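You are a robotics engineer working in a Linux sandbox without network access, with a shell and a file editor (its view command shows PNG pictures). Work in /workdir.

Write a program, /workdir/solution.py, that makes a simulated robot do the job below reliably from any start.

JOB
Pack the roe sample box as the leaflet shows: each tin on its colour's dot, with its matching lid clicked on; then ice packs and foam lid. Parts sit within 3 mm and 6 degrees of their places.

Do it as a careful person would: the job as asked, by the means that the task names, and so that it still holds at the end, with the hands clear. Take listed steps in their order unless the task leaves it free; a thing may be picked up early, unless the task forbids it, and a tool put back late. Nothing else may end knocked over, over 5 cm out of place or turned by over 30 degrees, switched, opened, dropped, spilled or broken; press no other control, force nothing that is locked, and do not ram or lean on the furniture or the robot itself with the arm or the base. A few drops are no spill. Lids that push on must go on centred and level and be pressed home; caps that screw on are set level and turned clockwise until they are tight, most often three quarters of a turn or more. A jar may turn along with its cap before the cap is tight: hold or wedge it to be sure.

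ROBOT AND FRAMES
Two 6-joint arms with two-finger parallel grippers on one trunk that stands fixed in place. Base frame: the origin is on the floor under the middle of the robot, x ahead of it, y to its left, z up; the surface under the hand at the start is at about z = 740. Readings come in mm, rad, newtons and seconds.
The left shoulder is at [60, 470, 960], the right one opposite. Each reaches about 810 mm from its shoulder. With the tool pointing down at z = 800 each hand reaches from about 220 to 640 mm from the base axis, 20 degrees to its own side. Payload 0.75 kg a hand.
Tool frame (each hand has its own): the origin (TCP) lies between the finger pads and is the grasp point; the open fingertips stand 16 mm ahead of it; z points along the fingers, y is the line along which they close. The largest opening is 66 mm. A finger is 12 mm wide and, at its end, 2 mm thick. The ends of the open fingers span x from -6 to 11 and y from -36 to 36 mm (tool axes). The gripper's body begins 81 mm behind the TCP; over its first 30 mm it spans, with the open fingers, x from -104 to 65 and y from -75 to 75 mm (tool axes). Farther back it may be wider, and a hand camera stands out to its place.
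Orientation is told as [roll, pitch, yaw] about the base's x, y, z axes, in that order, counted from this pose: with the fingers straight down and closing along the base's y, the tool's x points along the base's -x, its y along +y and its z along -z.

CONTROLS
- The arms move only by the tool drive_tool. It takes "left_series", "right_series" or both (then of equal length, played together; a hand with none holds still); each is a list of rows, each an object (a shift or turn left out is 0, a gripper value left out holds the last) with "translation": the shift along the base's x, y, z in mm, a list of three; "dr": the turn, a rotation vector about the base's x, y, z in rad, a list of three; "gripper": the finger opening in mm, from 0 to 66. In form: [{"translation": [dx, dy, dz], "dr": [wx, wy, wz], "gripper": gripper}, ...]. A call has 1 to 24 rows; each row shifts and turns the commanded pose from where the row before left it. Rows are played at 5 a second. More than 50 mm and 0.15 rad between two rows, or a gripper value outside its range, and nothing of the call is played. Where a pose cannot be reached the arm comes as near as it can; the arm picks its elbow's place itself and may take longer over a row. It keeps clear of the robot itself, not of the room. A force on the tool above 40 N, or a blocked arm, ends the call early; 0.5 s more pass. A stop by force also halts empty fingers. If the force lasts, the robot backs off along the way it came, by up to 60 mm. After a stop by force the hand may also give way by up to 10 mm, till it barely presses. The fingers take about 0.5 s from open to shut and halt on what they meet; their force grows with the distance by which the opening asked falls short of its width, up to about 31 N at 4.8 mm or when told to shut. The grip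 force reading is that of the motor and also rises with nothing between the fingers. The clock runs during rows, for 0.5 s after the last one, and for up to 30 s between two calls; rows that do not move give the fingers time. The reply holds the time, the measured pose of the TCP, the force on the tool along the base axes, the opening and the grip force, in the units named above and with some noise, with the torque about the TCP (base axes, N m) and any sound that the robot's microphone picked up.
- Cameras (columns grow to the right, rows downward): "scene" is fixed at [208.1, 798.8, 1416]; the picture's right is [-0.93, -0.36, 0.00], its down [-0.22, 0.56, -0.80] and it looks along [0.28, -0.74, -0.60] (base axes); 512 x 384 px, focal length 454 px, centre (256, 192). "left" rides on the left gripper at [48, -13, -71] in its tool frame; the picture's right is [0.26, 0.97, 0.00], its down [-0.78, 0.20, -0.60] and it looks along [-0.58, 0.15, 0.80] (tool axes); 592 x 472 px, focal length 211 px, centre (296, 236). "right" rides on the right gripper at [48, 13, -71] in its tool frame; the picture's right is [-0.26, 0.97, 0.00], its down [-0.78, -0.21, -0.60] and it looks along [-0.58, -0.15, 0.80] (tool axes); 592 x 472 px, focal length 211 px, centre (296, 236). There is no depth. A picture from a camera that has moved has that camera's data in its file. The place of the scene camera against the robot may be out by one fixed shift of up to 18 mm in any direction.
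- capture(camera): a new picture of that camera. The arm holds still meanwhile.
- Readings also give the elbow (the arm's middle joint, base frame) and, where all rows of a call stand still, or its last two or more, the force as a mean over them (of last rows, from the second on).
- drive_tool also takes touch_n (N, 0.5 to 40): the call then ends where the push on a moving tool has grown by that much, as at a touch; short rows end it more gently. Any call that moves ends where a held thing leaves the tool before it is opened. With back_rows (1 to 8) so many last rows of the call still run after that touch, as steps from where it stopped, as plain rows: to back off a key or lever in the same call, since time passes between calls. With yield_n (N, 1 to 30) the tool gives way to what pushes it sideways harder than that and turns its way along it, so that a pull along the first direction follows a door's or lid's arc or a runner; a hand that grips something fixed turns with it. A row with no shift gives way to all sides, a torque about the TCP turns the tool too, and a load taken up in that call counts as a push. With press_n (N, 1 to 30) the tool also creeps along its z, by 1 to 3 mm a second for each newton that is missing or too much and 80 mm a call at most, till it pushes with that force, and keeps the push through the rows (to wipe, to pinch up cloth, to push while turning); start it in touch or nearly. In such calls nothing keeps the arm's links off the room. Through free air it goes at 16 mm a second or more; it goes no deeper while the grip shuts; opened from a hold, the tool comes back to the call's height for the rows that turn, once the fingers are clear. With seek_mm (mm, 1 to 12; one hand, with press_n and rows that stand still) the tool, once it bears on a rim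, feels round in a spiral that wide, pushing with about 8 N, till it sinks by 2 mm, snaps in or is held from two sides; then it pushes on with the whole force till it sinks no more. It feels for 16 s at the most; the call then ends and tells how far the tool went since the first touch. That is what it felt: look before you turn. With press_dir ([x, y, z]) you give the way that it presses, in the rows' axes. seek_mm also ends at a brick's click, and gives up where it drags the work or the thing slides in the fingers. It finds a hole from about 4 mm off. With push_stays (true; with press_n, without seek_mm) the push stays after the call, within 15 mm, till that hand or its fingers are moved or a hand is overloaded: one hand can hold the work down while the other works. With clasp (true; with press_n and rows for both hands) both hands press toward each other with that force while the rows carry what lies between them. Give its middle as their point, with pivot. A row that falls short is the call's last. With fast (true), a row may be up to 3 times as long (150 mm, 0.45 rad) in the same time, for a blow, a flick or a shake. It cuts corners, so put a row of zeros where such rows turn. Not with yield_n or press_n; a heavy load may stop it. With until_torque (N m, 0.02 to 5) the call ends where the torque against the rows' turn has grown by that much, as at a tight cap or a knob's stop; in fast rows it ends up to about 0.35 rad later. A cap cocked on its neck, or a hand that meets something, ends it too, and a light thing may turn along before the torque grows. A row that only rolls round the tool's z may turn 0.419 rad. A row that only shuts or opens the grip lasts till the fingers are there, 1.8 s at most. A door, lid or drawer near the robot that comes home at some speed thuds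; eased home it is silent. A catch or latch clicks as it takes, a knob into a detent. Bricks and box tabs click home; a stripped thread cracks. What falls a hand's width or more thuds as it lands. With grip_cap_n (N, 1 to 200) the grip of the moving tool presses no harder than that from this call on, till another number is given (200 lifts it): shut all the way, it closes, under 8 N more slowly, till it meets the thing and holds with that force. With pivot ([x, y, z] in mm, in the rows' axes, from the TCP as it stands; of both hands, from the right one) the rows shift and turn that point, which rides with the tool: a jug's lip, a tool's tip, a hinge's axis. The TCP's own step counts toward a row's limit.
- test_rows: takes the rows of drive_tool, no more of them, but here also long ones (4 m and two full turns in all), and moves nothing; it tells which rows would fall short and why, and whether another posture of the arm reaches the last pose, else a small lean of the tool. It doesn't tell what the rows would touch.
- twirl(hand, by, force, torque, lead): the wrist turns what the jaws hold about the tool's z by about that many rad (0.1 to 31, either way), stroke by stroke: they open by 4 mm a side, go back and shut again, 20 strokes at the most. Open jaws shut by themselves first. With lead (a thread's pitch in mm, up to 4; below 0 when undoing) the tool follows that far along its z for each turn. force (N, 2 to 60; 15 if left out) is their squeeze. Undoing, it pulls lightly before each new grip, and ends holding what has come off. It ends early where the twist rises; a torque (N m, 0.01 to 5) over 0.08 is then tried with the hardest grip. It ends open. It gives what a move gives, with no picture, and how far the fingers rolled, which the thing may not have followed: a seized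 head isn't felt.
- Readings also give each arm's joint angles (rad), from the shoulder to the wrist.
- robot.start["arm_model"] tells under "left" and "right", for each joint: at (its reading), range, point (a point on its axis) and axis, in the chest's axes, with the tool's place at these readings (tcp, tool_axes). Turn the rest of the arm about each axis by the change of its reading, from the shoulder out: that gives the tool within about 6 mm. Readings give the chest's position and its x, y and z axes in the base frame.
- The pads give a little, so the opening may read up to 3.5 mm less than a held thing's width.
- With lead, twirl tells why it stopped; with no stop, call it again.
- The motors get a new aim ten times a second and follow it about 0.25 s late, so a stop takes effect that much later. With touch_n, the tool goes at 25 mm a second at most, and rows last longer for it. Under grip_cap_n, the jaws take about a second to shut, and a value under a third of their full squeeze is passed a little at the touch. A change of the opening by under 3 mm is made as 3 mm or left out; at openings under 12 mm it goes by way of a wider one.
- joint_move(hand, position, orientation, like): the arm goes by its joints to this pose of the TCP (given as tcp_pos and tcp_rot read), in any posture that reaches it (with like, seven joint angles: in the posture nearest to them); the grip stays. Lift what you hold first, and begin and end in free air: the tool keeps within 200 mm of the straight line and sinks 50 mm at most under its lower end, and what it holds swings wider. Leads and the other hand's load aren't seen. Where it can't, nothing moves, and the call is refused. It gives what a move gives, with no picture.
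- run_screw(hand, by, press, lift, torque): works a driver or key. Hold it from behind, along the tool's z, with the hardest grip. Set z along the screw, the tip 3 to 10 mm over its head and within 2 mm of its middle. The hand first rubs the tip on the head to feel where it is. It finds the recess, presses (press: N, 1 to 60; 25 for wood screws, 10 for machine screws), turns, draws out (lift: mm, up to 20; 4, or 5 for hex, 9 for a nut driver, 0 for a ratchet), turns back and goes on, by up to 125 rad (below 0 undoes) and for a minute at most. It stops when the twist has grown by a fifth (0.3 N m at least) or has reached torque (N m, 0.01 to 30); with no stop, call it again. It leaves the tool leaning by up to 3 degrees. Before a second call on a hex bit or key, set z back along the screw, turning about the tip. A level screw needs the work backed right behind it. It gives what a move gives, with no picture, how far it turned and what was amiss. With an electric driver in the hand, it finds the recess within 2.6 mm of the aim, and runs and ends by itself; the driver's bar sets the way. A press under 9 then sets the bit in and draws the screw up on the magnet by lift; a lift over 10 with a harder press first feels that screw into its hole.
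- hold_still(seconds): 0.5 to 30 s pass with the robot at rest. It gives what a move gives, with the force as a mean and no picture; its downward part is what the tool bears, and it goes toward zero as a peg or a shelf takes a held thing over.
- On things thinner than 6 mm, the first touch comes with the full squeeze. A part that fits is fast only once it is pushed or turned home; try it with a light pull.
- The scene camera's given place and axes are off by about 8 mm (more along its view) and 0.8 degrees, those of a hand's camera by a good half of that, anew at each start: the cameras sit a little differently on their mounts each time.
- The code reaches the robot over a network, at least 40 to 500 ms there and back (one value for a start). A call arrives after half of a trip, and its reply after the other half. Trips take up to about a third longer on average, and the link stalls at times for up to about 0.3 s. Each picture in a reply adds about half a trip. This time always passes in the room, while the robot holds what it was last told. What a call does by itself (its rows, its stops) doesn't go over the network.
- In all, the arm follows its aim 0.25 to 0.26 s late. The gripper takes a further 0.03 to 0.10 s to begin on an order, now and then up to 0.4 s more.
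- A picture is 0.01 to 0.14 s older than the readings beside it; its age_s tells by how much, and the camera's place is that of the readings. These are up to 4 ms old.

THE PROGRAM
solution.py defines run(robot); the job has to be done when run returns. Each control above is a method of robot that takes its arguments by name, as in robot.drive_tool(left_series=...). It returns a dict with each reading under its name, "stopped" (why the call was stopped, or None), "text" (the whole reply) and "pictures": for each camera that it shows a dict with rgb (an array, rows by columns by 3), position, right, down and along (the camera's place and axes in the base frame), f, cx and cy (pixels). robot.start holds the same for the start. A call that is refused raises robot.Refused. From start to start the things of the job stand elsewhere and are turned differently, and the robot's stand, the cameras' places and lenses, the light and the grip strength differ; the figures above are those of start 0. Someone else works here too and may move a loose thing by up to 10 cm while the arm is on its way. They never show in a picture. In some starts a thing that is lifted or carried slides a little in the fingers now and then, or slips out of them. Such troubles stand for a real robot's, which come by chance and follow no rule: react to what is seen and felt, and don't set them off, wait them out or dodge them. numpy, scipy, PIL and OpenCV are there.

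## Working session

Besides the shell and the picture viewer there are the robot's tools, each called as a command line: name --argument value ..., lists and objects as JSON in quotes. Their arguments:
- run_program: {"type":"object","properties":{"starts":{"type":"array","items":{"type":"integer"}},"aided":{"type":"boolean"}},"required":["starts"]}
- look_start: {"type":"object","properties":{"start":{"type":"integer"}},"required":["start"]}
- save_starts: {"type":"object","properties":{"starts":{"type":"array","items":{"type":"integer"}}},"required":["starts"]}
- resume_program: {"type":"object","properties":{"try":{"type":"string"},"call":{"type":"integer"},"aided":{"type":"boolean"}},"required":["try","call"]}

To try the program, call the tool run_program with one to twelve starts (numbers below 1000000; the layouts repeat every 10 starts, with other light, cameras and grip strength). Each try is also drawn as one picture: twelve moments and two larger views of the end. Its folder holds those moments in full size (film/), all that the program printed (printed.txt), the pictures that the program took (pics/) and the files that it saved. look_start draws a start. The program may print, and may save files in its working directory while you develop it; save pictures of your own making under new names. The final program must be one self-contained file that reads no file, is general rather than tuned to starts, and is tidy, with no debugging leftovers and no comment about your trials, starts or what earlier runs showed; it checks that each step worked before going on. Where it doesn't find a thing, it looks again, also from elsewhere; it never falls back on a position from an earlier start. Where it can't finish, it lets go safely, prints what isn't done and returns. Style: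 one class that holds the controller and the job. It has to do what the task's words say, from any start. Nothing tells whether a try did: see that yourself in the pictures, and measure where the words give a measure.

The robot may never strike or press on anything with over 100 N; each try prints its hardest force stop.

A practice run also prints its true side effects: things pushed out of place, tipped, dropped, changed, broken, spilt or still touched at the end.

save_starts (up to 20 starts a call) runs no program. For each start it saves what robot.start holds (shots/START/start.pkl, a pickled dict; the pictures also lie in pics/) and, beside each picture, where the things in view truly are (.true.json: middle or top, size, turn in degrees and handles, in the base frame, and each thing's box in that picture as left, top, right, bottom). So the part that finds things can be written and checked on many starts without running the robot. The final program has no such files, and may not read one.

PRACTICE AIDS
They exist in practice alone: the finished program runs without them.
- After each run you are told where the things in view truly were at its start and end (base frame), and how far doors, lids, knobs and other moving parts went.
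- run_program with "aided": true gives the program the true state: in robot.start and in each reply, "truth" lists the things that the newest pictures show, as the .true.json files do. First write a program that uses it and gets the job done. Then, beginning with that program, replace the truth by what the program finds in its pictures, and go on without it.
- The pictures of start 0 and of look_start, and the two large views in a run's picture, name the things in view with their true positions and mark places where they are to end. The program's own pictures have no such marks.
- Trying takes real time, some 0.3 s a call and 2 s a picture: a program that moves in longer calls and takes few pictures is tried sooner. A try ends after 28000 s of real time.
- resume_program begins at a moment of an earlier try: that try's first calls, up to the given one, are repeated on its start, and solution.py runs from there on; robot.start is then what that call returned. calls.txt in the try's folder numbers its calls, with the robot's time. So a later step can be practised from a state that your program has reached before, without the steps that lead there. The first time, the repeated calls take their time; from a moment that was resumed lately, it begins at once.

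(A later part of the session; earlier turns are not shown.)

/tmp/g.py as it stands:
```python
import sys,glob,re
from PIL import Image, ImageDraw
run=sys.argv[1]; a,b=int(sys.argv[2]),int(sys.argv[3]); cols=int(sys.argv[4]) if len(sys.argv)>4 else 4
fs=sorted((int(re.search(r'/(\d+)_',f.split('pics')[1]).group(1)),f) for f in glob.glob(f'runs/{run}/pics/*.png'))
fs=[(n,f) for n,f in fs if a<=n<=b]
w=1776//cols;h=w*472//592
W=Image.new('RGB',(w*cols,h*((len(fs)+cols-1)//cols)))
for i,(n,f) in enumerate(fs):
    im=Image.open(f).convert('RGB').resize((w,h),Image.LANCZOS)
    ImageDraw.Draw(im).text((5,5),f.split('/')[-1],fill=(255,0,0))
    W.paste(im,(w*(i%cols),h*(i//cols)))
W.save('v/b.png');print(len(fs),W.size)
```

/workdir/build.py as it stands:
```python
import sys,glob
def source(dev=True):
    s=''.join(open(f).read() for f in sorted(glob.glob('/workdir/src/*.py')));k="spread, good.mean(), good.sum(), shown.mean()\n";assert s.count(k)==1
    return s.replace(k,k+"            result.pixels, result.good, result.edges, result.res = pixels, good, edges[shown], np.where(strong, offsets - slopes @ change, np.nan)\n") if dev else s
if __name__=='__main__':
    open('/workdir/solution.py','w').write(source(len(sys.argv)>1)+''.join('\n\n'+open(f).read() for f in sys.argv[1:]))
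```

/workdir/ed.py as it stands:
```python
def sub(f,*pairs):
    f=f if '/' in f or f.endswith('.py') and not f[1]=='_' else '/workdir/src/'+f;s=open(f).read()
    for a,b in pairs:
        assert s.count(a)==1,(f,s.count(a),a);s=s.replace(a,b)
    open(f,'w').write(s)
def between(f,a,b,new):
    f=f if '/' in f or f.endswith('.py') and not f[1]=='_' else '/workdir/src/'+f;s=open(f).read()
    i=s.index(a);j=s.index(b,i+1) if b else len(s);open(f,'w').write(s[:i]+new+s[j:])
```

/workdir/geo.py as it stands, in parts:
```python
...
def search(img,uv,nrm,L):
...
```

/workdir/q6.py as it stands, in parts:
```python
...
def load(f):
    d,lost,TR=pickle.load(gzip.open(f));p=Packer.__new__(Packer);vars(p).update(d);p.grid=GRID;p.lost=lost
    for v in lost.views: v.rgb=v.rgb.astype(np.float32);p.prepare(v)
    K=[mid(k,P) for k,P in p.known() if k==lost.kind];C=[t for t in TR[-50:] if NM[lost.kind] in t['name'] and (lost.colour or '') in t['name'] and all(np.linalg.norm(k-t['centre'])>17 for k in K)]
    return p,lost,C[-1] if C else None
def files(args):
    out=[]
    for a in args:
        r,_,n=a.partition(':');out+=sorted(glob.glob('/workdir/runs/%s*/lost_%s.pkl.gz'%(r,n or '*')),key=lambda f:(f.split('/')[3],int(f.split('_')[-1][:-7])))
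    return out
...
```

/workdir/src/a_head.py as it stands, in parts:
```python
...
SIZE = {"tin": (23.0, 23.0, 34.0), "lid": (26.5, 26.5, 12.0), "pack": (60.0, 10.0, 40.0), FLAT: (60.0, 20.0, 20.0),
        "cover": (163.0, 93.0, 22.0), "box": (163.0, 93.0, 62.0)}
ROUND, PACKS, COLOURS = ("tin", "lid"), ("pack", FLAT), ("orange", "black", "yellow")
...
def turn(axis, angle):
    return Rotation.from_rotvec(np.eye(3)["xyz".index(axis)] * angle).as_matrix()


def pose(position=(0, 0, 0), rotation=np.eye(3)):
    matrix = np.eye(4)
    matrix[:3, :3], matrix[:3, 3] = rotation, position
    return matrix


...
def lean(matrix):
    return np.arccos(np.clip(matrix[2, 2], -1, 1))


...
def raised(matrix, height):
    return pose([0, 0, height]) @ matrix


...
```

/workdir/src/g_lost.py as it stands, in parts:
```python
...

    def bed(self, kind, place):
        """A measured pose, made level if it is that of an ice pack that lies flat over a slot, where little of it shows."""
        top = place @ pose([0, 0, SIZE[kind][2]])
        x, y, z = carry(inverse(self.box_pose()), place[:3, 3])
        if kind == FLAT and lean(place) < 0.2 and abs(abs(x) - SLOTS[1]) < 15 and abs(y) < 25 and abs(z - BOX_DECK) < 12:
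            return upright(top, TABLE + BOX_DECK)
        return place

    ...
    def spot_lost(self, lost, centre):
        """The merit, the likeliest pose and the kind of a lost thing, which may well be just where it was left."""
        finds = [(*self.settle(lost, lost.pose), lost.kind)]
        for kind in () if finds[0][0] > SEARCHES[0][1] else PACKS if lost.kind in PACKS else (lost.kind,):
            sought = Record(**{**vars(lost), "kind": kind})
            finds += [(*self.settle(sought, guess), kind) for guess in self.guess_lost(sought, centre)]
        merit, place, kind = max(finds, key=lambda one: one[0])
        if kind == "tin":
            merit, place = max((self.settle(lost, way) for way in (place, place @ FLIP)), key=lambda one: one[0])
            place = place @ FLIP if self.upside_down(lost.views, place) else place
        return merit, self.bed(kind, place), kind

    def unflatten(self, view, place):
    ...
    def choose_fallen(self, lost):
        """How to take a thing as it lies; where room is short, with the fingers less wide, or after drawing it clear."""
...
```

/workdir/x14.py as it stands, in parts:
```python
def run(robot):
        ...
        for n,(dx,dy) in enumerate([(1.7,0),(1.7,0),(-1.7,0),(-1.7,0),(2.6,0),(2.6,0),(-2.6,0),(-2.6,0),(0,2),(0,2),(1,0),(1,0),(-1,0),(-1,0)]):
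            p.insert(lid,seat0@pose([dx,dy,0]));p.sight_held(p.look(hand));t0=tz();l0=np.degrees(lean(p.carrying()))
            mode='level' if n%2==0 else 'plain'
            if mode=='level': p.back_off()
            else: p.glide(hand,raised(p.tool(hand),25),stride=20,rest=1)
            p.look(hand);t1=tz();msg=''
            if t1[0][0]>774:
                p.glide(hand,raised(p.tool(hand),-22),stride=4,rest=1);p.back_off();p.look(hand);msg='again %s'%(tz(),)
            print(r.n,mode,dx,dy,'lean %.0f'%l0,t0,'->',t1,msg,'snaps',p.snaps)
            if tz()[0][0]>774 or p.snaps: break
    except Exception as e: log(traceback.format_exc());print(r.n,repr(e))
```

```bash
cd /workdir && cat src/c_move.py | sed -n '1,400p'
```

```text
    # ------------------------------------------------------------------ moving

    def keep_readings(self, reply):
        self.reply = reply
        self.snaps += "snap" in reply["text"]
        for hand in HANDS:
            turned = Rotation.from_euler("xyz", reply[hand + "_tcp_rot"]).as_matrix()
            self.read[hand] = pose(reply[hand + "_tcp_pos"], turned) @ TOOL_DOWN
            self.opening[hand] = reply[hand + "_opening"]

    def play(self, hand, rows, **options):
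        """Play rows, in as many calls as they need. Gives the reason for a stop, or None."""
        for first in range(0, len(rows), 24):
            self.keep_readings(self.robot.drive_tool(**{hand + "_series": rows[first:first + 24]}, **options))
            if self.reply["stopped"]:
                self.slack[hand] = np.zeros(6)
                break
        if self.slipped():
            raise RuntimeError("it slipped out of the fingers")
        return self.reply["stopped"]

    def slipped(self):
        return self.held is not None and self.opening[self.held.hand] < GRASP[self.held.kind][1] - 6

    @staticmethod
    def rows(start, end):
        step = between(start, end)
        count = int(max(np.linalg.norm(step[:3]) / 45, np.linalg.norm(step[3:]) / 0.14)) + 1
        return [{"translation": (step[:3] / count).tolist(), "dr": (step[3:] / count).tolist()}] * count

    def follow(self, hand, path, rest=0, **options):
        """Lead the tool through true poses, taking up the slack of each joint that turns back."""
        before, taken = self.read[hand], self.slack[hand]
        joints, rows = self.joints_for(hand, before), []
        for goal in path:
            ahead = self.joints_for(hand, self.read_pose(hand, goal))
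            self.slack[hand] = np.clip(self.slack[hand] + 3 * (ahead - joints), -SLACK, SLACK)
            aim = self.forward(hand, ahead + self.slack[hand] - taken)
            rows += self.rows(before, aim)
            joints, before = ahead, aim
        return self.play(hand, rows + [{}] * rest, **options)

    def straight(self, start, end, stride):
        step = between(start, end)
        count = int(max(np.linalg.norm(step[:3]), 300 * np.linalg.norm(step[3:])) / stride) + 1
        return [nudge(start, step * k / count) for k in range(1, count + 1)]

    def swing(self, hand, start, end, stride=35):
        """A path round the shoulder's axis, on which the held thing stays level."""
        def polar(tool):
            x, y, _ = tool[:3, 3] - self.shoulder[hand]
            bearing = np.arctan2(y, x)
            twist = wrap(np.arctan2(-tool[0, 1], tool[1, 1]) - bearing)
            rest = Rotation.from_matrix(turn("z", -bearing - twist) @ tool[:3, :3] @ TOOL_DOWN[:3, :3]).as_rotvec()
            return np.r_[np.hypot(x, y), tool[2, 3], bearing, twist, rest]

        first, last = polar(start), polar(end)
        scale = np.r_[1, 1, max(first[0], last[0]), [280] * 4]
        path, count = [], int(np.linalg.norm((last - first) * scale) / stride) + 1
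        for radius, z, bearing, twist, *rest in np.linspace(first, last, count + 1)[1:]:
            x, y, _ = self.shoulder[hand] + radius * turn("z", bearing)[:, 0]
            path.append(pose([x, y, z], turn("z", bearing + twist) @ Rotation.from_rotvec(rest).as_matrix()) @ TOOL_DOWN)
        return path

    def detour(self, hand, path):
        """The path, bent toward the robot if it comes near the leaflet, and up if the wrist would straighten and flip over."""
        points = self.gripper_points(self.opening[hand])
        if self.held and self.held.hand == hand:
            points = np.vstack([points, carry(self.held.pose, self.rim(self.held.kind))])
        bulge, ways = abs(np.sin(np.linspace(0, np.pi, len(path) + 1)))[1:] ** 0.7, []
        for up, back in product((0, 60, 120, 180, 240), (0, 40, 80)):
            tools = np.array([pose([-back * b, 0, (up + back / 2) * b]) @ tool for b, tool in zip(bulge, path)])
            gaps = self.clearance(np.vstack([carry(tool, points) for tool in tools]), [PLINTH]).reshape(len(tools), -1).min(1)
            risk = (np.maximum(20 - gaps, 0) ** 2).sum() + 400 * np.isinf(self.strain(hand, tools)).sum()
            risk += 4000 * np.maximum(0.33 - self.joints_for(hand, tools)[:, 4], 0).sum()
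            ways.append((risk + 2 * up, tools))
            if risk == 0:
                break
        return list(min(ways, key=lambda way: way[0])[1])

    def glide(self, hand, goal, stride=12, **options):
        return self.follow(hand, self.straight(self.tool(hand), goal, stride), **options)

    def lower(self, hand, goal):
        """Bring the fingers over a pose and then down to it, by the readings. Gives whether they got there."""
        for _ in range(12):
            miss = between(self.tool(hand), goal)[:3]
            aside = np.hypot(*miss[:2])
            if aside < 2.8 and miss[2] > -1.5:
                return True
            down = 0 if aside > 4 else np.clip(miss[2], -10, 0)
            if self.push(hand) > 16 or self.creep(hand, [*miss[:2], down]):
                break
        return False

    def push(self, hand):
        """How hard the tool bears down, the joints' friction included."""
        return self.reply[hand + "_wrist_force"][2]

    def grip(self, hand, opening, **options):
        self.play(hand, [{"gripper": float(opening)}, {}], **options)

    def capture(self, hand):
        return self.make_view(hand, self.robot.capture(camera=hand)["pictures"][hand])

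    def look(self, hand):
        view = self.capture(hand)
        self.aim_view(view)
        return view

    def creep(self, hand, shift, **options):
        """A short straight step. It has no turn in it, for the wrist follows small turns badly."""
        read = self.read[hand]
        change = self.joints_for(hand, pose(shift) @ read) - self.joints_for(hand, read)
        self.slack[hand] = np.clip(self.slack[hand] + change, -SLACK, SLACK)
        count = int(np.linalg.norm(shift) / 6) + 1
        return self.play(hand, [{"translation": (np.array(shift) / count).tolist()}] * count, **options)

    def bearing(self, hand, point):
        return np.arctan2(*(point[:2] - self.shoulder[hand][:2])[::-1])

    @staticmethod
    def fingertip(tool):
        """The point with which the closed fingertips bear on something level."""
        return carry(tool, [0 if abs(tool[2, 0]) < 0.1 else -np.copysign(4.8, tool[2, 0]), 0, TIP])

    def lowest(self, tool):
        """Height of the lowest point of the fingers and of what they hold."""
        points = np.array([[0.0, 0.0, TIP]])
        if self.held:
            a, b, height = SIZE[self.held.kind]
            points = np.vstack([points] + [carry(self.held.pose, corners(a, b, z)) for z in (0, height)])
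        return carry(tool, points)[:, 2].min()

    def travel(self, hand, goal):
        """Go up, across and down to a pose, with the other arm out of the way."""
        for other in set(HANDS) - {hand} - self.parked:
            self.park(other)
        self.parked.discard(hand)
        self.cross(hand, goal)

    def cross(self, hand, goal):
        start = self.tool(hand)
        level = CLEAR + (SIZE["cover"][2] if any(kind == "cover" for kind, _ in self.packed()) else 0)
        first, last = (raised(tool, max(level - self.lowest(tool), 0)) for tool in (start, goal))
        if np.linalg.norm(between(start, goal) * [1, 1, 0, 100, 100, 100]) < 15:
            first = last = start if start[2, 3] > goal[2, 3] else goal
        rise = self.straight(start, first, 20)
        stop = self.follow(hand, rise + rise[-1:] + self.detour(hand, self.swing(hand, first, last)), rest=1)
        self.check_wrist(hand)
        if not stop and last[2, 3] > goal[2, 3] + 1:
            stop = self.glide(hand, goal, rest=1)
        if stop:
            raise RuntimeError(f"the {hand} arm was stopped: {stop}")
        if np.linalg.norm(between(self.tool(hand), goal) * [1, 1, 1, 150, 150, 150]) > 45:
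            raise RuntimeError(f"the {hand} arm did not get there")

    def check_wrist(self, hand):
        """The calibration doesn't hold for a wrist that has flipped over on its way: lift it, and turn it back by the joints."""
        waist, *_, roll, pitch, spin = self.reply[hand + "_joint angles"]
        if pitch < 0.08 or abs(roll) > 2.4:
            bent = np.copysign(0.6, pitch)
            for wrist in ((roll, bent, spin), (0, bent, 0), (0, 1.2, 0)):
                now = np.delete(self.reply[hand + "_joint angles"], 2)
                path = [self.forward(hand, joints) for joints in np.linspace(now, [waist, 0.1, 1.5, *wrist], 24)]
                self.play(hand, [row for pair in zip(path, path[1:]) for row in self.rows(*pair)] + [{}])
            raise RuntimeError("the wrist flipped over")

    def park(self, hand):
        self.cross(hand, pointing([*(self.shoulder[hand][:2] + [290, 0]), TABLE + 240], 0, 0))
        self.parked.add(hand)

    def push_direction(self, hand):
        """The way to shift the aim so that the soft arm pushes straight down, in mm for each newton."""
        tip = carry(self.read[hand], [0, 0, TIP])
        frames = self.links(hand, self.joints_for(hand, self.read[hand]))[1:]
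        levers = np.array([np.cross(axes[:, k], tip - origin) for (origin, axes), k in zip(frames, (2, 1, 1, 0, 1, 0))])
        return -levers.T @ (levers[:, 2] / STIFFNESS) / 1000
```

```bash
cd /workdir && export OMP_NUM_THREADS=1 && cat > /tmp/f4.py <<'E'
from q6 import *
for n in ('058_start45414:147','044_start81:829','049_start97:705','032_start106:790','030_start60:9','058_start45414:182','044_start81:877','030_start60:41'):
    f=files([n])[0]
    try:
        p,lost,t=load(f)
        m,P,k=p.spot_lost(lost,lost.pose[:3,3])
    except Exception as e: print(n,repr(e));continue
    print(n,k,round(m),P[:3,3].round(),'lean %.0f'%np.degrees(lean(P)),'y up %.2f'%P[2,1],t and (t['centre'],t['tilt']))
    if abs(P[2,0])>.7: continue
    o=PACKS[k=='pack']
    for s in (1,-1):
        lost.kind=o;lost.pose=raised(P@pose([0,0,SIZE[k][2]/2],turn('x',s*np.pi/2))@pose([0,0,-SIZE[o][2]/2]),30 if lean(P)<.05 and P[2,3]<745 else 0)
        t0=time.time();m2,Q,k2=p.spot_lost(lost,lost.pose[:3,3]);lost.kind,lost.pose=k2,Q
        for st in p.steps[:12]: st.done=True
        g=p.choose_fallen(lost)
        print('    from',o,'->',k2,round(m2),Q[:3,3].round(),'lean %.0f'%np.degrees(lean(Q)),'grasp',round(g.cost,1),'%.0fs'%(time.time()-t0),flush=True)
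E
PYTHONPATH=/workdir:$PYTHONPATH timeout 500 python3 /tmp/f4.py
```

```text
058_start45414:147 pack lying flat 180 [ 306. -399.  738.] lean 0 y up 0.00 ([304.0, -402.0, 750.0], 90)
    from pack -> pack 217 [ 284. -391.  748.] lean 90 grasp inf 1s
    from pack -> pack lying flat 166 [ 306. -399.  738.] lean 0 grasp 1.5 24s
044_start81:829 pack lying flat 231 [ 448. -145.  791.] lean 2 y up 0.02 None
Traceback (most recent call last):
  File "/tmp/f4.py", line 15, in <module>
    g=p.choose_fallen(lost)
  File "<string>", line 1845, in choose_fallen
  File "<string>", line 1126, in choose_grasp
AttributeError: 'Packer' object has no attribute 'relay_cost'
```

```bash
cd /workdir && export OMP_NUM_THREADS=1 && cat > /tmp/e.py <<'E'
from ed import sub
sub('g_lost.py',
('''    def bed(self, kind, place):
''','''    @staticmethod
    def as_it_rests(kind, place):
        """A thing's kind and pose. An ice pack counts as standing or as flat by the side that is most nearly down."""
        if kind not in PACKS or abs(place[2, 1]) < 0.71:
            return kind, place
        other, roll = PACKS[kind == "pack"], turn("x", -np.copysign(np.pi / 2, place[2, 1]))
        return other, place @ pose([0, 0, SIZE[kind][2] / 2], roll) @ pose([0, 0, -SIZE[other][2] / 2])

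    def bed(self, kind, place):
'''),
('''        return merit, self.bed(kind, place), kind
''','''        kind, place = self.as_it_rests(kind, place)
        return merit, self.bed(kind, place), kind
'''))
E
PYTHONPATH=/workdir:$PYTHONPATH python3 /tmp/e.py && sed -i 's/p,lost,t=load(f)$/p,lost,t=load(f);p.relay_cost=RELAY_COST/' /tmp/f4.py && PYTHONPATH=/workdir:$PYTHONPATH timeout 550 python3 /tmp/f4.py
```

```text
058_start45414:147 pack lying flat 180 [ 306. -399.  738.] lean 0 y up 0.00 ([304.0, -402.0, 750.0], 90)
    from pack -> pack lying flat 217 [ 304. -397.  738.] lean 0 grasp 1.7 0s
    from pack -> pack lying flat 166 [ 306. -399.  738.] lean 0 grasp 1.5 23s
044_start81:829 pack lying flat 231 [ 448. -145.  791.] lean 2 y up 0.02 None
    from pack -> pack lying flat 218 [ 448. -145.  791.] lean 2 grasp 4.8 0s
    from pack -> pack lying flat 217 [ 448. -145.  792.] lean 1 grasp 4.8 0s
049_start97:705 pack 243 [322. 117. 738.] lean 0 y up 0.01 None
    from pack lying flat -> pack 284 [322. 117. 739.] lean 0 grasp 4.3 0s
    from pack lying flat -> pack 288 [322. 117. 739.] lean 0 grasp 4.3 0s
032_start106:790 pack lying flat 213 [386.   3. 738.] lean 0 y up -0.00 ([387.0, 9.0, 750.0], 90)
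    from pack -> pack lying flat 195 [386.   4. 738.] lean 0 grasp 4.1 0s
    from pack -> pack lying flat 197 [386.   4. 738.] lean 0 grasp 4.5 0s
030_start60:9 pack lying flat 150 [437. 139. 738.] lean 0 y up 0.00 ([439.0, 144.0, 750.0], 90)
    from pack -> pack lying flat 150 [437. 139. 738.] lean 0 grasp 1.8 14s
    from pack -> pack lying flat 150 [437. 139. 738.] lean 0 grasp 1.8 13s
058_start45414:182 pack 228 [ 285. -162.  799.] lean 91 y up 0.00 ([287.0, -188.0, 800.0], 90)
044_start81:877 pack 360 [ 271. -441.  798.] lean 90 y up 0.01 None
030_start60:41 pack 206 [490. 204. 800.] lean 90 y up 0.00 ([473.0, 203.0, 800.0], 90)
```

```bash
cd /workdir && for r in runs/060_*; do echo "== $r"; cat $r/printed.txt; done; cat src/b_things.py
```

```text
== runs/060_start61230
== runs/060_start62341
Trying again at step 2: it slipped out of the fingers
Trying again at step 3: it did not go in
Trying again at step 3: it did not go in
Trying again at step 3: it did not go in
Trying again at step 6: it slipped out of the fingers
== runs/060_start63452
Trying again at step 4: it was not where it had been seen
Trying again at step 8: it did not go in
Trying again at step 8: it did not go in
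Trying again at step 8: it did not go in
Trying again at step 8: it did not go in
Trying again at step 11: it did not go in
Trying again at step 12: it did not go in
Trying again at step 13: it slipped out of the fingers
Trying again at step 13: it slipped out of the fingers
Not packed: ice pack, ice pack, foam lid (it fell where it can't be taken)
== runs/060_start64563
Trying again at step 11: it did not go in
Trying again at step 11: it did not go in
Trying again at step 11: it did not go in
== runs/060_start65674
Trying again at step 5: it was not where it had been seen
== runs/060_start66785
Trying again at step 1: it was not where it had been seen
Trying again at step 1: it slipped out of the fingers
Trying again at step 1: it slipped out of the fingers
== runs/060_start67896
Trying again at step 8: it did not go in
Trying again at step 10: it did not go in
== runs/060_start68907
== runs/060_start69018
Trying again at step 13: it slipped out of the fingers
== runs/060_start70129
Trying again at step 11: it did not go in

    def prepare(self, view):
        """Sort a picture's pixels: by colour, and by what the hand and the box hide."""
        view.masks = self.colours(view)
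        view.hidden = self.cover_up(view, self.carried(view))
        view.boxed = self.cover_up(view, self.carried(view) + [("box", self.box_pose())])

    def sight_standing(self, view, kind, guess, search):
        """Fit a thing that stands on the table, within so many mm of a guess."""
        table, blue, pale = view.masks
        view.backdrop = self.soften(~pale if kind == "cover" else table | blue | (view.boxed > 0))
        span = np.clip(search / self.range_to(view, guess) * view.f / 100, 4, 24)
        rough = self.sight(view, kind, guess, (round(span), round(span * 0.7), 3), hidden=view.boxed).pose
        view.backdrop = None
        eye, middle = carry(inverse(self.box_pose()), [view.camera[:3, 3], guess[:3, 3]])[:, :2]
        before_box = (np.minimum(abs(middle), eye * np.sign(middle)) > SIZE["box"][:2]).any()
        hidden = view.hidden if before_box else view.boxed
        fit = max((self.sight(view, kind, guess, reaches, start, hidden)
                   for start, reaches in ((rough, (2, 1.5)), (rough, (5, 3, 2, 1.5)), (guess, (4, 2, 1.5)))),
                  key=lambda one: one.count * (one.surprise < 6))
        fit.kind, fit.colour = kind, self.colour_of(view, kind, fit.pose, hidden) if kind in ROUND else None
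        least = 0.2 if kind == "cover" else 0.4
        fit.sound = fit.share > (0.5 if kind == "tin" else 0.62) and fit.shown > least and fit.surprise < 6
        return fit

    def sight_thing(self, view, kind, guess, search=6.0):
        """The same, but what is taken for a tin may turn out to be a lid that stands farther off."""
        fits = [self.sight_standing(view, kind, guess, search)]
        if kind == "tin":
            ray = carry(fits[0].pose, [0, 0, SIZE["tin"][2]]) - view.camera[:3, 3]
            shift = ray * (SIZE["lid"][2] - SIZE["tin"][2]) / ray[2]
            fits.append(self.sight_standing(view, "lid", upright(pose(shift) @ fits[0].pose, TABLE), search))
        return max(fits, key=lambda one: one.sound * one.share)

    def below(self, view, slant):
        """The cells of the grid that a camera sees steeply."""
        eye = view.camera[:3, 3]
        return np.linalg.norm(self.grid[..., :2] - eye[:2], axis=2) < slant * (eye[2] - TABLE)

    def spot_table(self, views):
        """The part of the grid that is surely table: what most steep views agree on, and all between."""
        ayes, votes = np.zeros((2, *self.bare.shape))
        for view in views:
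            shown = self.below(view, 0.9) & (self.from_above(view, view.boxed == 0, TABLE) > 0.5)
            ayes += shown & (self.from_above(view, view.masks[0], TABLE) > 0.5)
            votes += shown
        agreed = ((ayes >= 2) & (ayes > 0.7 * votes)).astype(np.uint8)
        agreed = cv2.morphologyEx(agreed, cv2.MORPH_OPEN, np.ones((9, 9))) | self.footprint("box", self.box_pose(), 40)
        labels = cv2.connectedComponents(agreed)[1]
        largest = labels == 1 + np.bincount(labels.ravel())[1:].argmax()
        return cv2.fillConvexPoly(0 * agreed, cv2.convexHull(cv2.findNonZero(largest.astype(np.uint8))), 1) > 0

    def spot_things(self, view):
        """The tins, lids and ice packs that stand on the table in a picture."""
        table, blue, _ = view.masks
        shown = view.boxed == 0
        steep = self.below(view, 1.6)
        solid, guesses = ~table & ~blue & shown, []
        for kind in ROUND:
            radius, _, height = SIZE[kind]
            foot = np.minimum(*(self.from_above(view, solid | ~shown, TABLE + z, 1) for z in (height / 2, height)))
            around = np.maximum(*(self.from_above(view, ~solid & shown, TABLE + z) for z in (0, height)))
            filled = cv2.filter2D(foot, -1, self.disc(0, radius - 1))
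            score = filled + cv2.filter2D(around, -1, self.disc(radius + 1, radius + 7))
            top = cv2.filter2D(self.from_above(view, solid, TABLE + height), -1, self.disc(0, radius))
            score *= (filled > 0.8) & (top > 0.7) & steep
            for cell in np.argwhere((score > 1.3) & (score == cv2.dilate(score, np.ones((17, 17))))):
                guesses.append((kind, pose(self.grid[tuple(cell)] + [0, 0, TABLE])))
        foot = (self.from_above(view, blue & shown, TABLE + SIZE["pack"][2])
                * self.from_above(view, blue | ~shown, TABLE + 10, 1) > 0.5) & steep
        count, labels = cv2.connectedComponents(cv2.morphologyEx(foot.astype(np.uint8), cv2.MORPH_CLOSE, np.ones((3, 3))))
        for label in range(1, count):
            middle, sides, angle = cv2.minAreaRect(self.grid[labels == label][:, :2].astype(np.float32))
            if 95 < max(sides) < 150 and 10 < min(sides) < 45:
                guesses.append(("pack", pose([*middle, TABLE], turn("z", np.radians(angle + 90 * (sides[1] > sides[0]))))))
        found = []
        for fit in sorted((self.sight_thing(view, *guess) for guess in guesses), key=lambda one: -one.share):
            whole = fit.kind == "pack" or fit.shown > 0.6 and (fit.colour or fit.kind == "lid")
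            if fit.sound and whole and all(distance(fit.pose, other.pose) > 28 for other in found):
                found.append(fit)
        return found

    def take_stock(self, view):
        """Bring the list of things on the table up to date with a picture."""
        self.prepare(view)
        table, _, pale = (mask & (view.boxed == 0) for mask in view.masks)
        self.bare |= self.from_above(view, table, TABLE) > 0.5
        self.pale |= self.from_above(view, pale, TABLE + SIZE["cover"][2]) > 0.5
        for thing in self.things:
            middle = ring(0, 0, SIZE[thing.kind][2] / 2, 8, 12)[:, :3]
            if (self.sample(table.astype(np.float32), self.project(view, carry(thing.pose, middle))) > 0.5).all():
                thing.doubt += 1 / self.range_to(view, thing.pose) ** 2
        for fit in self.spot_things(view):
            self.enter(view, fit)
        self.things = [thing for thing in self.things if thing.doubt < 0.3 * thing.weight]

    def enter(self, view, fit):
        """Add a sighting to the list. Records that stand on the same spot are one thing."""
        same = [thing for thing in self.things if thing.kind != "cover"
                and distance(thing.pose, fit.pose) < (42 if (thing.kind in ROUND) == (fit.kind in ROUND) else 28)]
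        if not same:
            same = [Record(votes=Counter(), weight=0.0, doubt=0.0)]
            self.things += same
        thing, *others = sorted(same, key=lambda one: -one.weight)
        for other in others:
            thing.votes += other.votes
            self.forget(other)
        self.note(thing, view, fit)

    def stand(self, thing, place):
        """List a thing that has come to stand on the table."""
        self.bare &= ~self.footprint(thing.kind, upright(place, TABLE))
        self.things.append(Record(kind=thing.kind, colour=thing.colour, pose=upright(place, TABLE), weight=0.05, doubt=0.0,
                                  votes=Counter({(thing.kind, thing.colour): 0.1})))

    def forget(self, thing):
        self.things = [other for other in self.things if other is not thing]

    @staticmethod
    def range_to(view, place):
        return np.linalg.norm(view.camera[:3, 3] - place[:3, 3]) / 100

    def note(self, thing, view, fit):
        """Take a sighting into a thing's record: a near one counts for more, and so does a late one."""
        weight = 2 * fit.share ** 4 * (fit.shown / self.range_to(view, fit.pose)) ** 2
        first = all(kind != fit.kind for kind, _ in thing.votes)
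        thing.votes[fit.kind, fit.colour] += weight if fit.colour or fit.kind not in ROUND else weight / 100
        thing.kind, thing.colour = thing.votes.most_common(1)[0][0]
        if thing.kind == fit.kind and (weight > 0.6 * thing.weight or first):
            thing.pose, thing.weight = upright(fit.pose, TABLE), min(weight, 0.1)
        thing.doubt = 0.0

    def sight_held(self, view):
        """Measure how the held thing sits in the fingers, where it may have slid. Gives whether it was found.

        A long thing's outline hardly tells of a shift along its length, and its weight doesn't pull that way.
        """
        held, tool = self.held, view.camera @ inverse(self.mount[view.hand])
        guess, along = tool @ held.pose, 1.5 if held.kind in ROUND else 0.15

        def attempt(play, reaches, slide=0, pitch=0):
            prior = play_about(guess, tool[:3, 3], [along * play, 0.6, 1.5 * play, 0.012, 0.04 * play, 0.012])
            start = raised(tool @ pose([0, 0, TIP], turn("y", pitch)) @ pose([0, 0, -TIP]) @ held.pose, -slide)
            return self.fit(view, held.kind, guess, prior, reaches, start)

        near = attempt(1, (4, 2, 1.5))
        fits = [attempt(4, (6, 4, 2, 1.5), slide, pitch) for slide in (-3, 0, 3, 6, 9) for pitch in (0, -0.1, 0.1, -0.22, 0.22)]
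        best = max([near] + fits, key=lambda one: one.share ** 3 * one.count * (1.4 if one is near else 1))
        if best.share > 0.5:
            held.pose = inverse(tool) @ best.pose
        return best.share > 0.5

    def sight_seated(self, view, step):
        """Measure where a thing has come to rest in the box, by its top. Gives its pose in the box, or None.

        An empty pocket can look like a sunken tin. Only a lid can truly lie below its seat: when its tin is missing.
        """
        guess, hidden = self.box_pose() @ step.seat, self.cover_up(view, self.carried(view))
        prior = np.diag(np.square([3, 3, 4, 0.08, 0.08, 0.001 if step.kind in ROUND else 0.03]))
        searches, least = ((3, 2, 1.5), (8, 4, 2, 1.5)), 0.6
        if step.kind == "cover":
            searches, least = searches + ((30, 16, 8, 4, 2, 1.5),), 0.88
        fits = [self.fit(view, step.kind + " top", guess, prior, reaches, raised(guess, height), hidden)
                for height in (0, step.gate / 2, step.gate) for reaches in searches]
        fit = max(fits, key=lambda one: one.count)
        sunken = step.kind != "lid" and fit.step[2] < -3.5
        return inverse(self.box_pose()) @ fit.pose if fit.share > least and fit.count > 24 and not sunken else None

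    def packed(self):
        """What is in the box, as a list of solids."""
        return [(step.kind, self.box_pose() @ step.found) for step in self.steps if step.found is not None]

    def known(self, without=None):
        """What is in the box and on the table, as a list of solids."""
        return self.packed() + [(thing.kind, thing.pose) for thing in self.things if thing is not without]

    def carried(self, view):
        """What the hand holds in a picture, as a list of solids."""
        if self.held is None or self.held.hand != view.hand:
            return []
        return [(self.held.kind, view.camera @ inverse(self.mount[view.hand]) @ self.held.pose)]

    def spot_cover(self, views):
        """Find the foam lid as a pale oblong on the table, and the leaflet as what else is pale behind the box."""
        pale = self.pale & ~self.bare
        signs = pale - 1.5 * self.bare.astype(np.float32)
        steps = np.arange(-84, 85) * CELL
        best = (0.0, None)
        for angle in np.radians(np.arange(0, 180, 3)):
            along, across = abs(np.tensordot(turn("z", -angle)[:2, :2], np.meshgrid(steps, steps, indexing="ij"), 1))
            outside = np.maximum(along - SIZE["cover"][0], across - SIZE["cover"][1])
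            inner, border = (outside < -4).astype(np.float32), ((outside > 4) & (outside < 20)).astype(np.float32)
            score = cv2.filter2D(signs, -1, inner / inner.sum() - 0.5 * border / border.sum(), borderType=cv2.BORDER_CONSTANT)
            cell = np.unravel_index(score.argmax(), score.shape)
            if score[cell] > best[0]:
                best = (score[cell], pose(self.grid[cell] + [0, 0, TABLE], turn("z", angle)))
        self.things = [thing for thing in self.things if thing.kind != "cover"]
        if best[0] > 0.8:
            cover = Record(kind="cover", colour=None, pose=best[1], votes=Counter(), weight=0.01, doubt=0.0)
            self.things.append(cover)
            pale &= ~self.footprint("cover", cover.pose, 40)
            for view in views:
                fit = self.sight_thing(view, "cover", best[1], 15)
                if fit.sound and fit.shown > 0.6:
                    self.note(cover, view, fit)
        pale &= self.grid[..., 0] > self.box_pose()[0, 3] + SIZE["box"][1] + 30
        sheet = cv2.morphologyEx(pale.astype(np.uint8), cv2.MORPH_CLOSE, np.ones((9, 9)))
        sheet = cv2.morphologyEx(sheet, cv2.MORPH_OPEN, np.ones((25, 25)))
        self.leaflet = np.minimum(LEAFLET_SLOPE * CELL * cv2.distanceTransform(sheet, cv2.DIST_L2, 3), LEAFLET_HEIGHT)

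    def footprint(self, kind, place, margin=0.0):
        """The cells of the grid under a thing."""
        along, across = np.moveaxis(abs((self.grid - place[:3, 3]) @ place[:3, :2]), -1, 0)
        a, b, _ = SIZE[kind]
        return np.hypot(along, across) < a + margin if kind in ROUND else (along < a + margin) & (across < b + margin)
```

```bash
cd /workdir && cat > /tmp/cp.py <<'E'
import sys,glob,re,json
run=sys.argv[1];a,b=int(sys.argv[2]),int(sys.argv[3])
fs=sorted((int(re.search(r'/(\d+)_',f.split('pics')[1]).group(1)),f) for f in glob.glob(f'runs/{run}/pics/*.json'))
for n,f in fs:
    if a<=n<=b:
        j=json.load(open(f));print(n,f.split('_')[-1][0],[round(x) for x in j['position']],[round(x,2) for x in j['along']],end=' | ')
E
python3 /tmp/cp.py 060_start64563 640 900 | fold -w 200; ls runs/060_start64563/pics | tail -2
```

```text
640 r [275, -165, 895] [0.01, 0.75, -0.67] | 643 r [273, -165, 871] [0.01, 0.74, -0.67] | 650 r [428, -92, 923] [0.7, -0.16, -0.69] | 652 r [429, -100, 904] [0.7, -0.14, -0.7] | 656 r [433, -106, 887]
 [0.7, -0.14, -0.7] | 660 r [434, -110, 877] [0.7, -0.14, -0.7] | 663 r [434, -109, 864] [0.7, -0.13, -0.7] | 666 r [434, -108, 906] [0.7, -0.14, -0.7] | 671 l [541, 68, 907] [0.81, -0.1, -0.58] | 673
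 l [551, 69, 893] [0.82, -0.11, -0.56] | 676 l [548, 68, 870] [0.82, -0.1, -0.56] | 687 l [619, 405, 987] [0.07, -0.98, -0.18] | 689 l [520, 248, 990] [0.64, -0.15, -0.75] | 691 l [564, 227, 986] [0.8
1, -0.21, -0.55] | 693 l [512, 115, 984] [0.56, 0.75, -0.35] | 697 l [608, 284, 906] [0.24, -0.85, -0.46] | 699 l [605, 282, 869] [0.25, -0.85, -0.46] | 702 l [607, 281, 860] [0.26, -0.85, -0.45] | 71
0 l [415, 100, 905] [0.85, 0.15, -0.5] | 712 l [417, 103, 893] [0.83, 0.14, -0.54] | 716 l [418, 110, 875] [0.83, 0.13, -0.54] | 720 l [419, 114, 864] [0.83, 0.13, -0.54] | 723 l [420, 115, 852] [0.84
, 0.13, -0.53] | 726 l [419, 116, 892] [0.83, 0.13, -0.54] | 730 r [508, -22, 981] [-0.19, 0.06, -0.98] | 734 r [512, -25, 958] [-0.15, 0.11, -0.98] | 738 r [459, -382, 940] [0.07, -0.14, -0.99] | 740
 r [458, -387, 909] [0.11, -0.13, -0.99] | 743 r [459, -385, 886] [0.09, -0.13, -0.99] | 750 r [506, -10, 980] [-0.17, 0.08, -0.98] | 752 r [507, -20, 956] [-0.17, 0.09, -0.98] | 754 r [506, -19, 962]
 [-0.16, 0.1, -0.98] | 758 r [509, -26, 948] [-0.13, 0.12, -0.98] | 762 r [509, -29, 933] [-0.14, 0.12, -0.98] | 765 r [510, -28, 927] [-0.14, 0.12, -0.98] | 768 r [510, -28, 964] [-0.15, 0.12, -0.98]
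 | 768_right.json
768_right.png
```

```bash
cd /workdir && python3 /tmp/cp.py 060_start64563 470 640 | sed 's/\[\([-0-9., ]*\)\] \[[^]]*\]/\1/g' | fold -w 200
```

```text
471 l 394, -34, 878 | 475 l 388, -40, 868 | 479 l 385, -42, 869 | 482 l 384, -40, 851 | 487 l 394, -50, 897 | 489 l 394, -29, 891 | 491 l 389, -34, 883 | 495 l 383, -34, 866 | 499 l 377, -35, 852 | 50
2 l 380, -36, 849 | 506 l 391, -45, 900 | 508 l 398, -29, 892 | 510 l 390, -35, 882 | 514 l 385, -35, 865 | 519 l 381, -34, 848 | 522 l 382, -37, 847 | 526 l 393, -44, 895 | 529 l 285, 73, 877 | 542 r
 278, -59, 892 | 544 r 271, -57, 863 | 546 r 273, -59, 840 | 551 r 384, -58, 915 | 553 r 384, -64, 894 | 557 r 388, -70, 876 | 561 r 389, -73, 867 | 563 r 390, -73, 860 | 567 r 389, -73, 896 | 579 l 3
42, 313, 893 | 581 l 344, 312, 862 | 583 l 345, 311, 839 | 590 l 278, 93, 888 | 603 r 279, -17, 888 | 605 r 275, -16, 859 | 607 r 275, -16, 836 | 612 r 462, -97, 908 | 614 r 461, -102, 891 | 618 r 466
, -109, 871 | 622 r 467, -112, 862 | 624 r 466, -112, 854 | 628 r 466, -113, 888 | 638 r 279, -166, 939 | 640 r 275, -165, 895 | 
```

```bash
cd /workdir && python3 /tmp/g.py 060_start64563 465 563 6
```

```text
27 (1776, 1180)
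```

View /workdir/v/b.png

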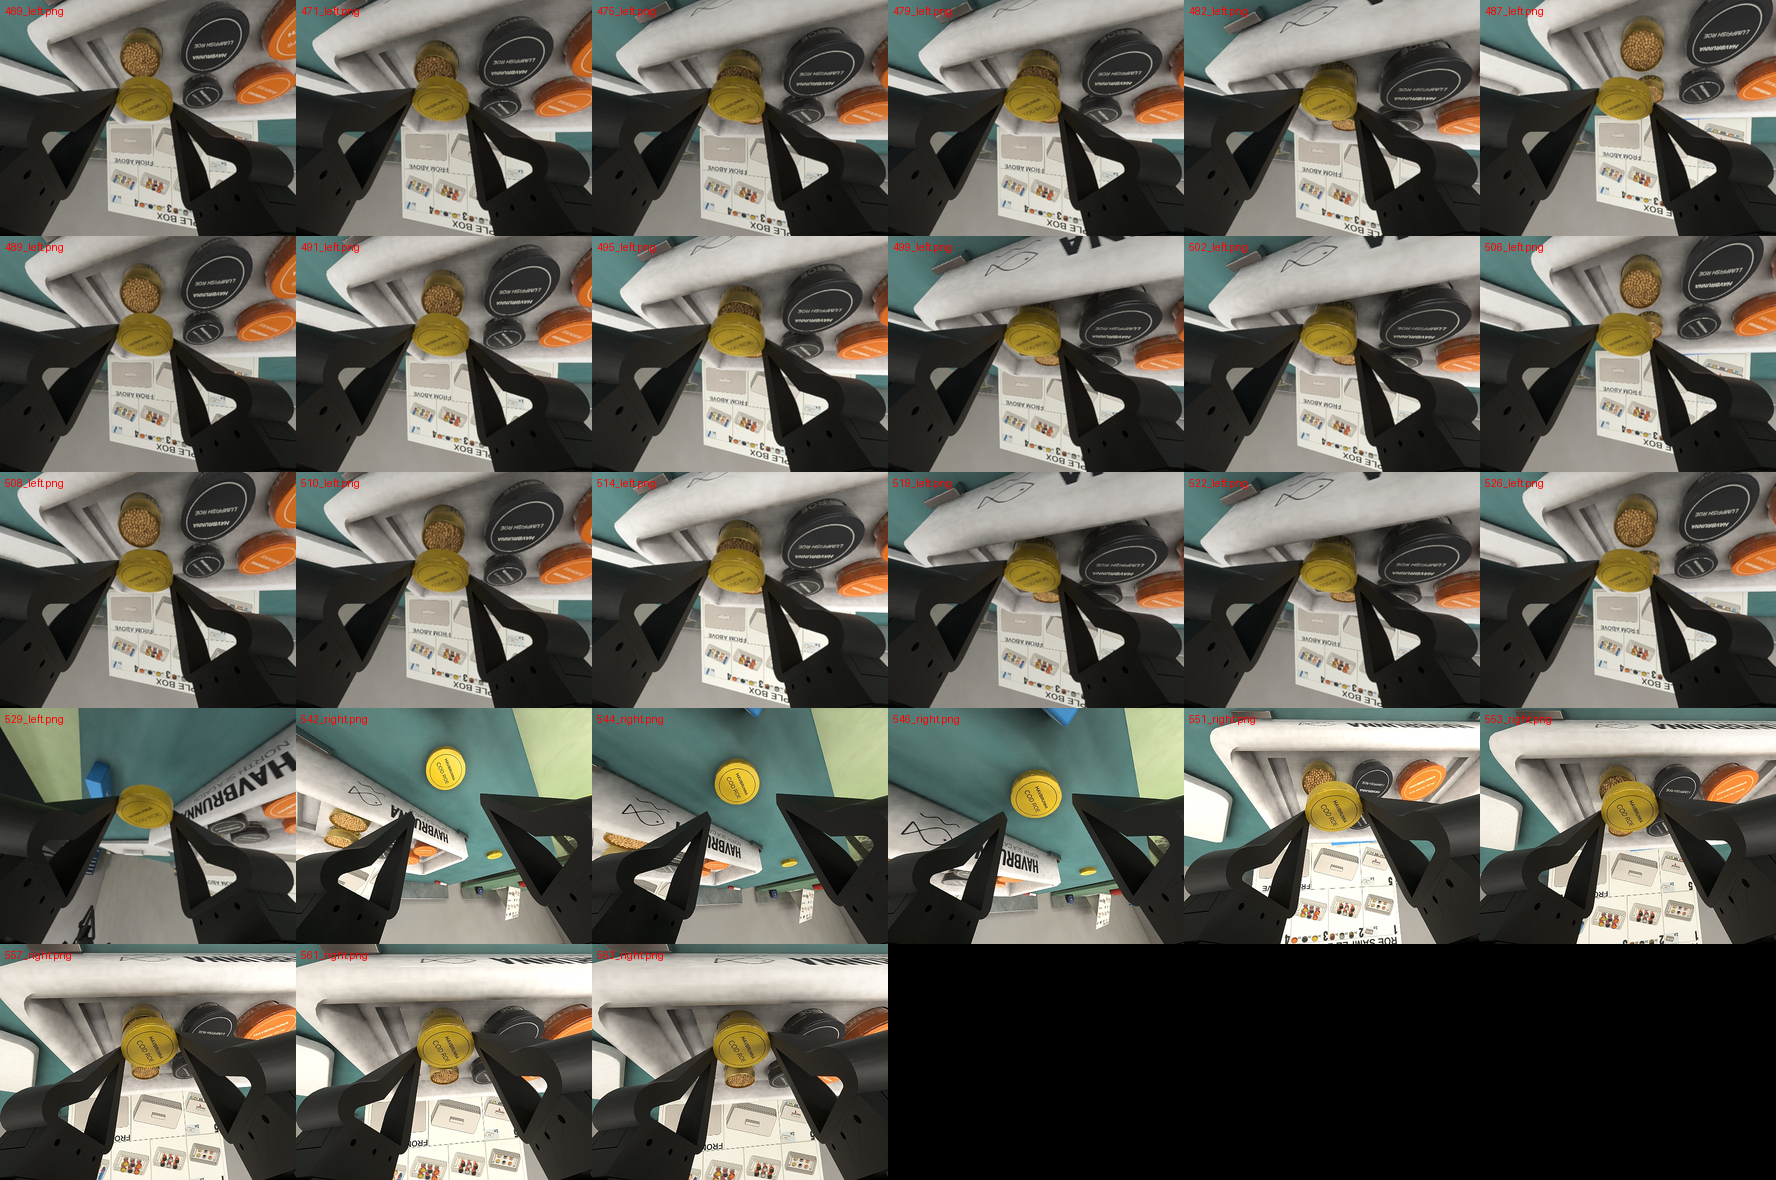

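```bash
cd /workdir && export OMP_NUM_THREADS=1 && python3 build.py && diff keep/solution_final_c.py solution.py; python3 -c "import ast;ast.parse(open('solution.py').read())" && cp solution.py keep/solution_final_d.py && rm -rf keep/src_061 && cp -r src keep/src_061
```

```text
1730a1731,1738
>     @staticmethod
>     def as_it_rests(kind, place):
>         """A thing's kind and pose. An ice pack counts as standing or as flat by the side that is most nearly down."""
>         if kind not in PACKS or abs(place[2, 1]) < 0.71:
>             return kind, place
>         other, roll = PACKS[kind == "pack"], turn("x", -np.copysign(np.pi / 2, place[2, 1]))
>         return other, place @ pose([0, 0, SIZE[kind][2] / 2], roll) @ pose([0, 0, -SIZE[other][2] / 2])
> 
1788a1797
>         kind, place = self.as_it_rests(kind, place)
```

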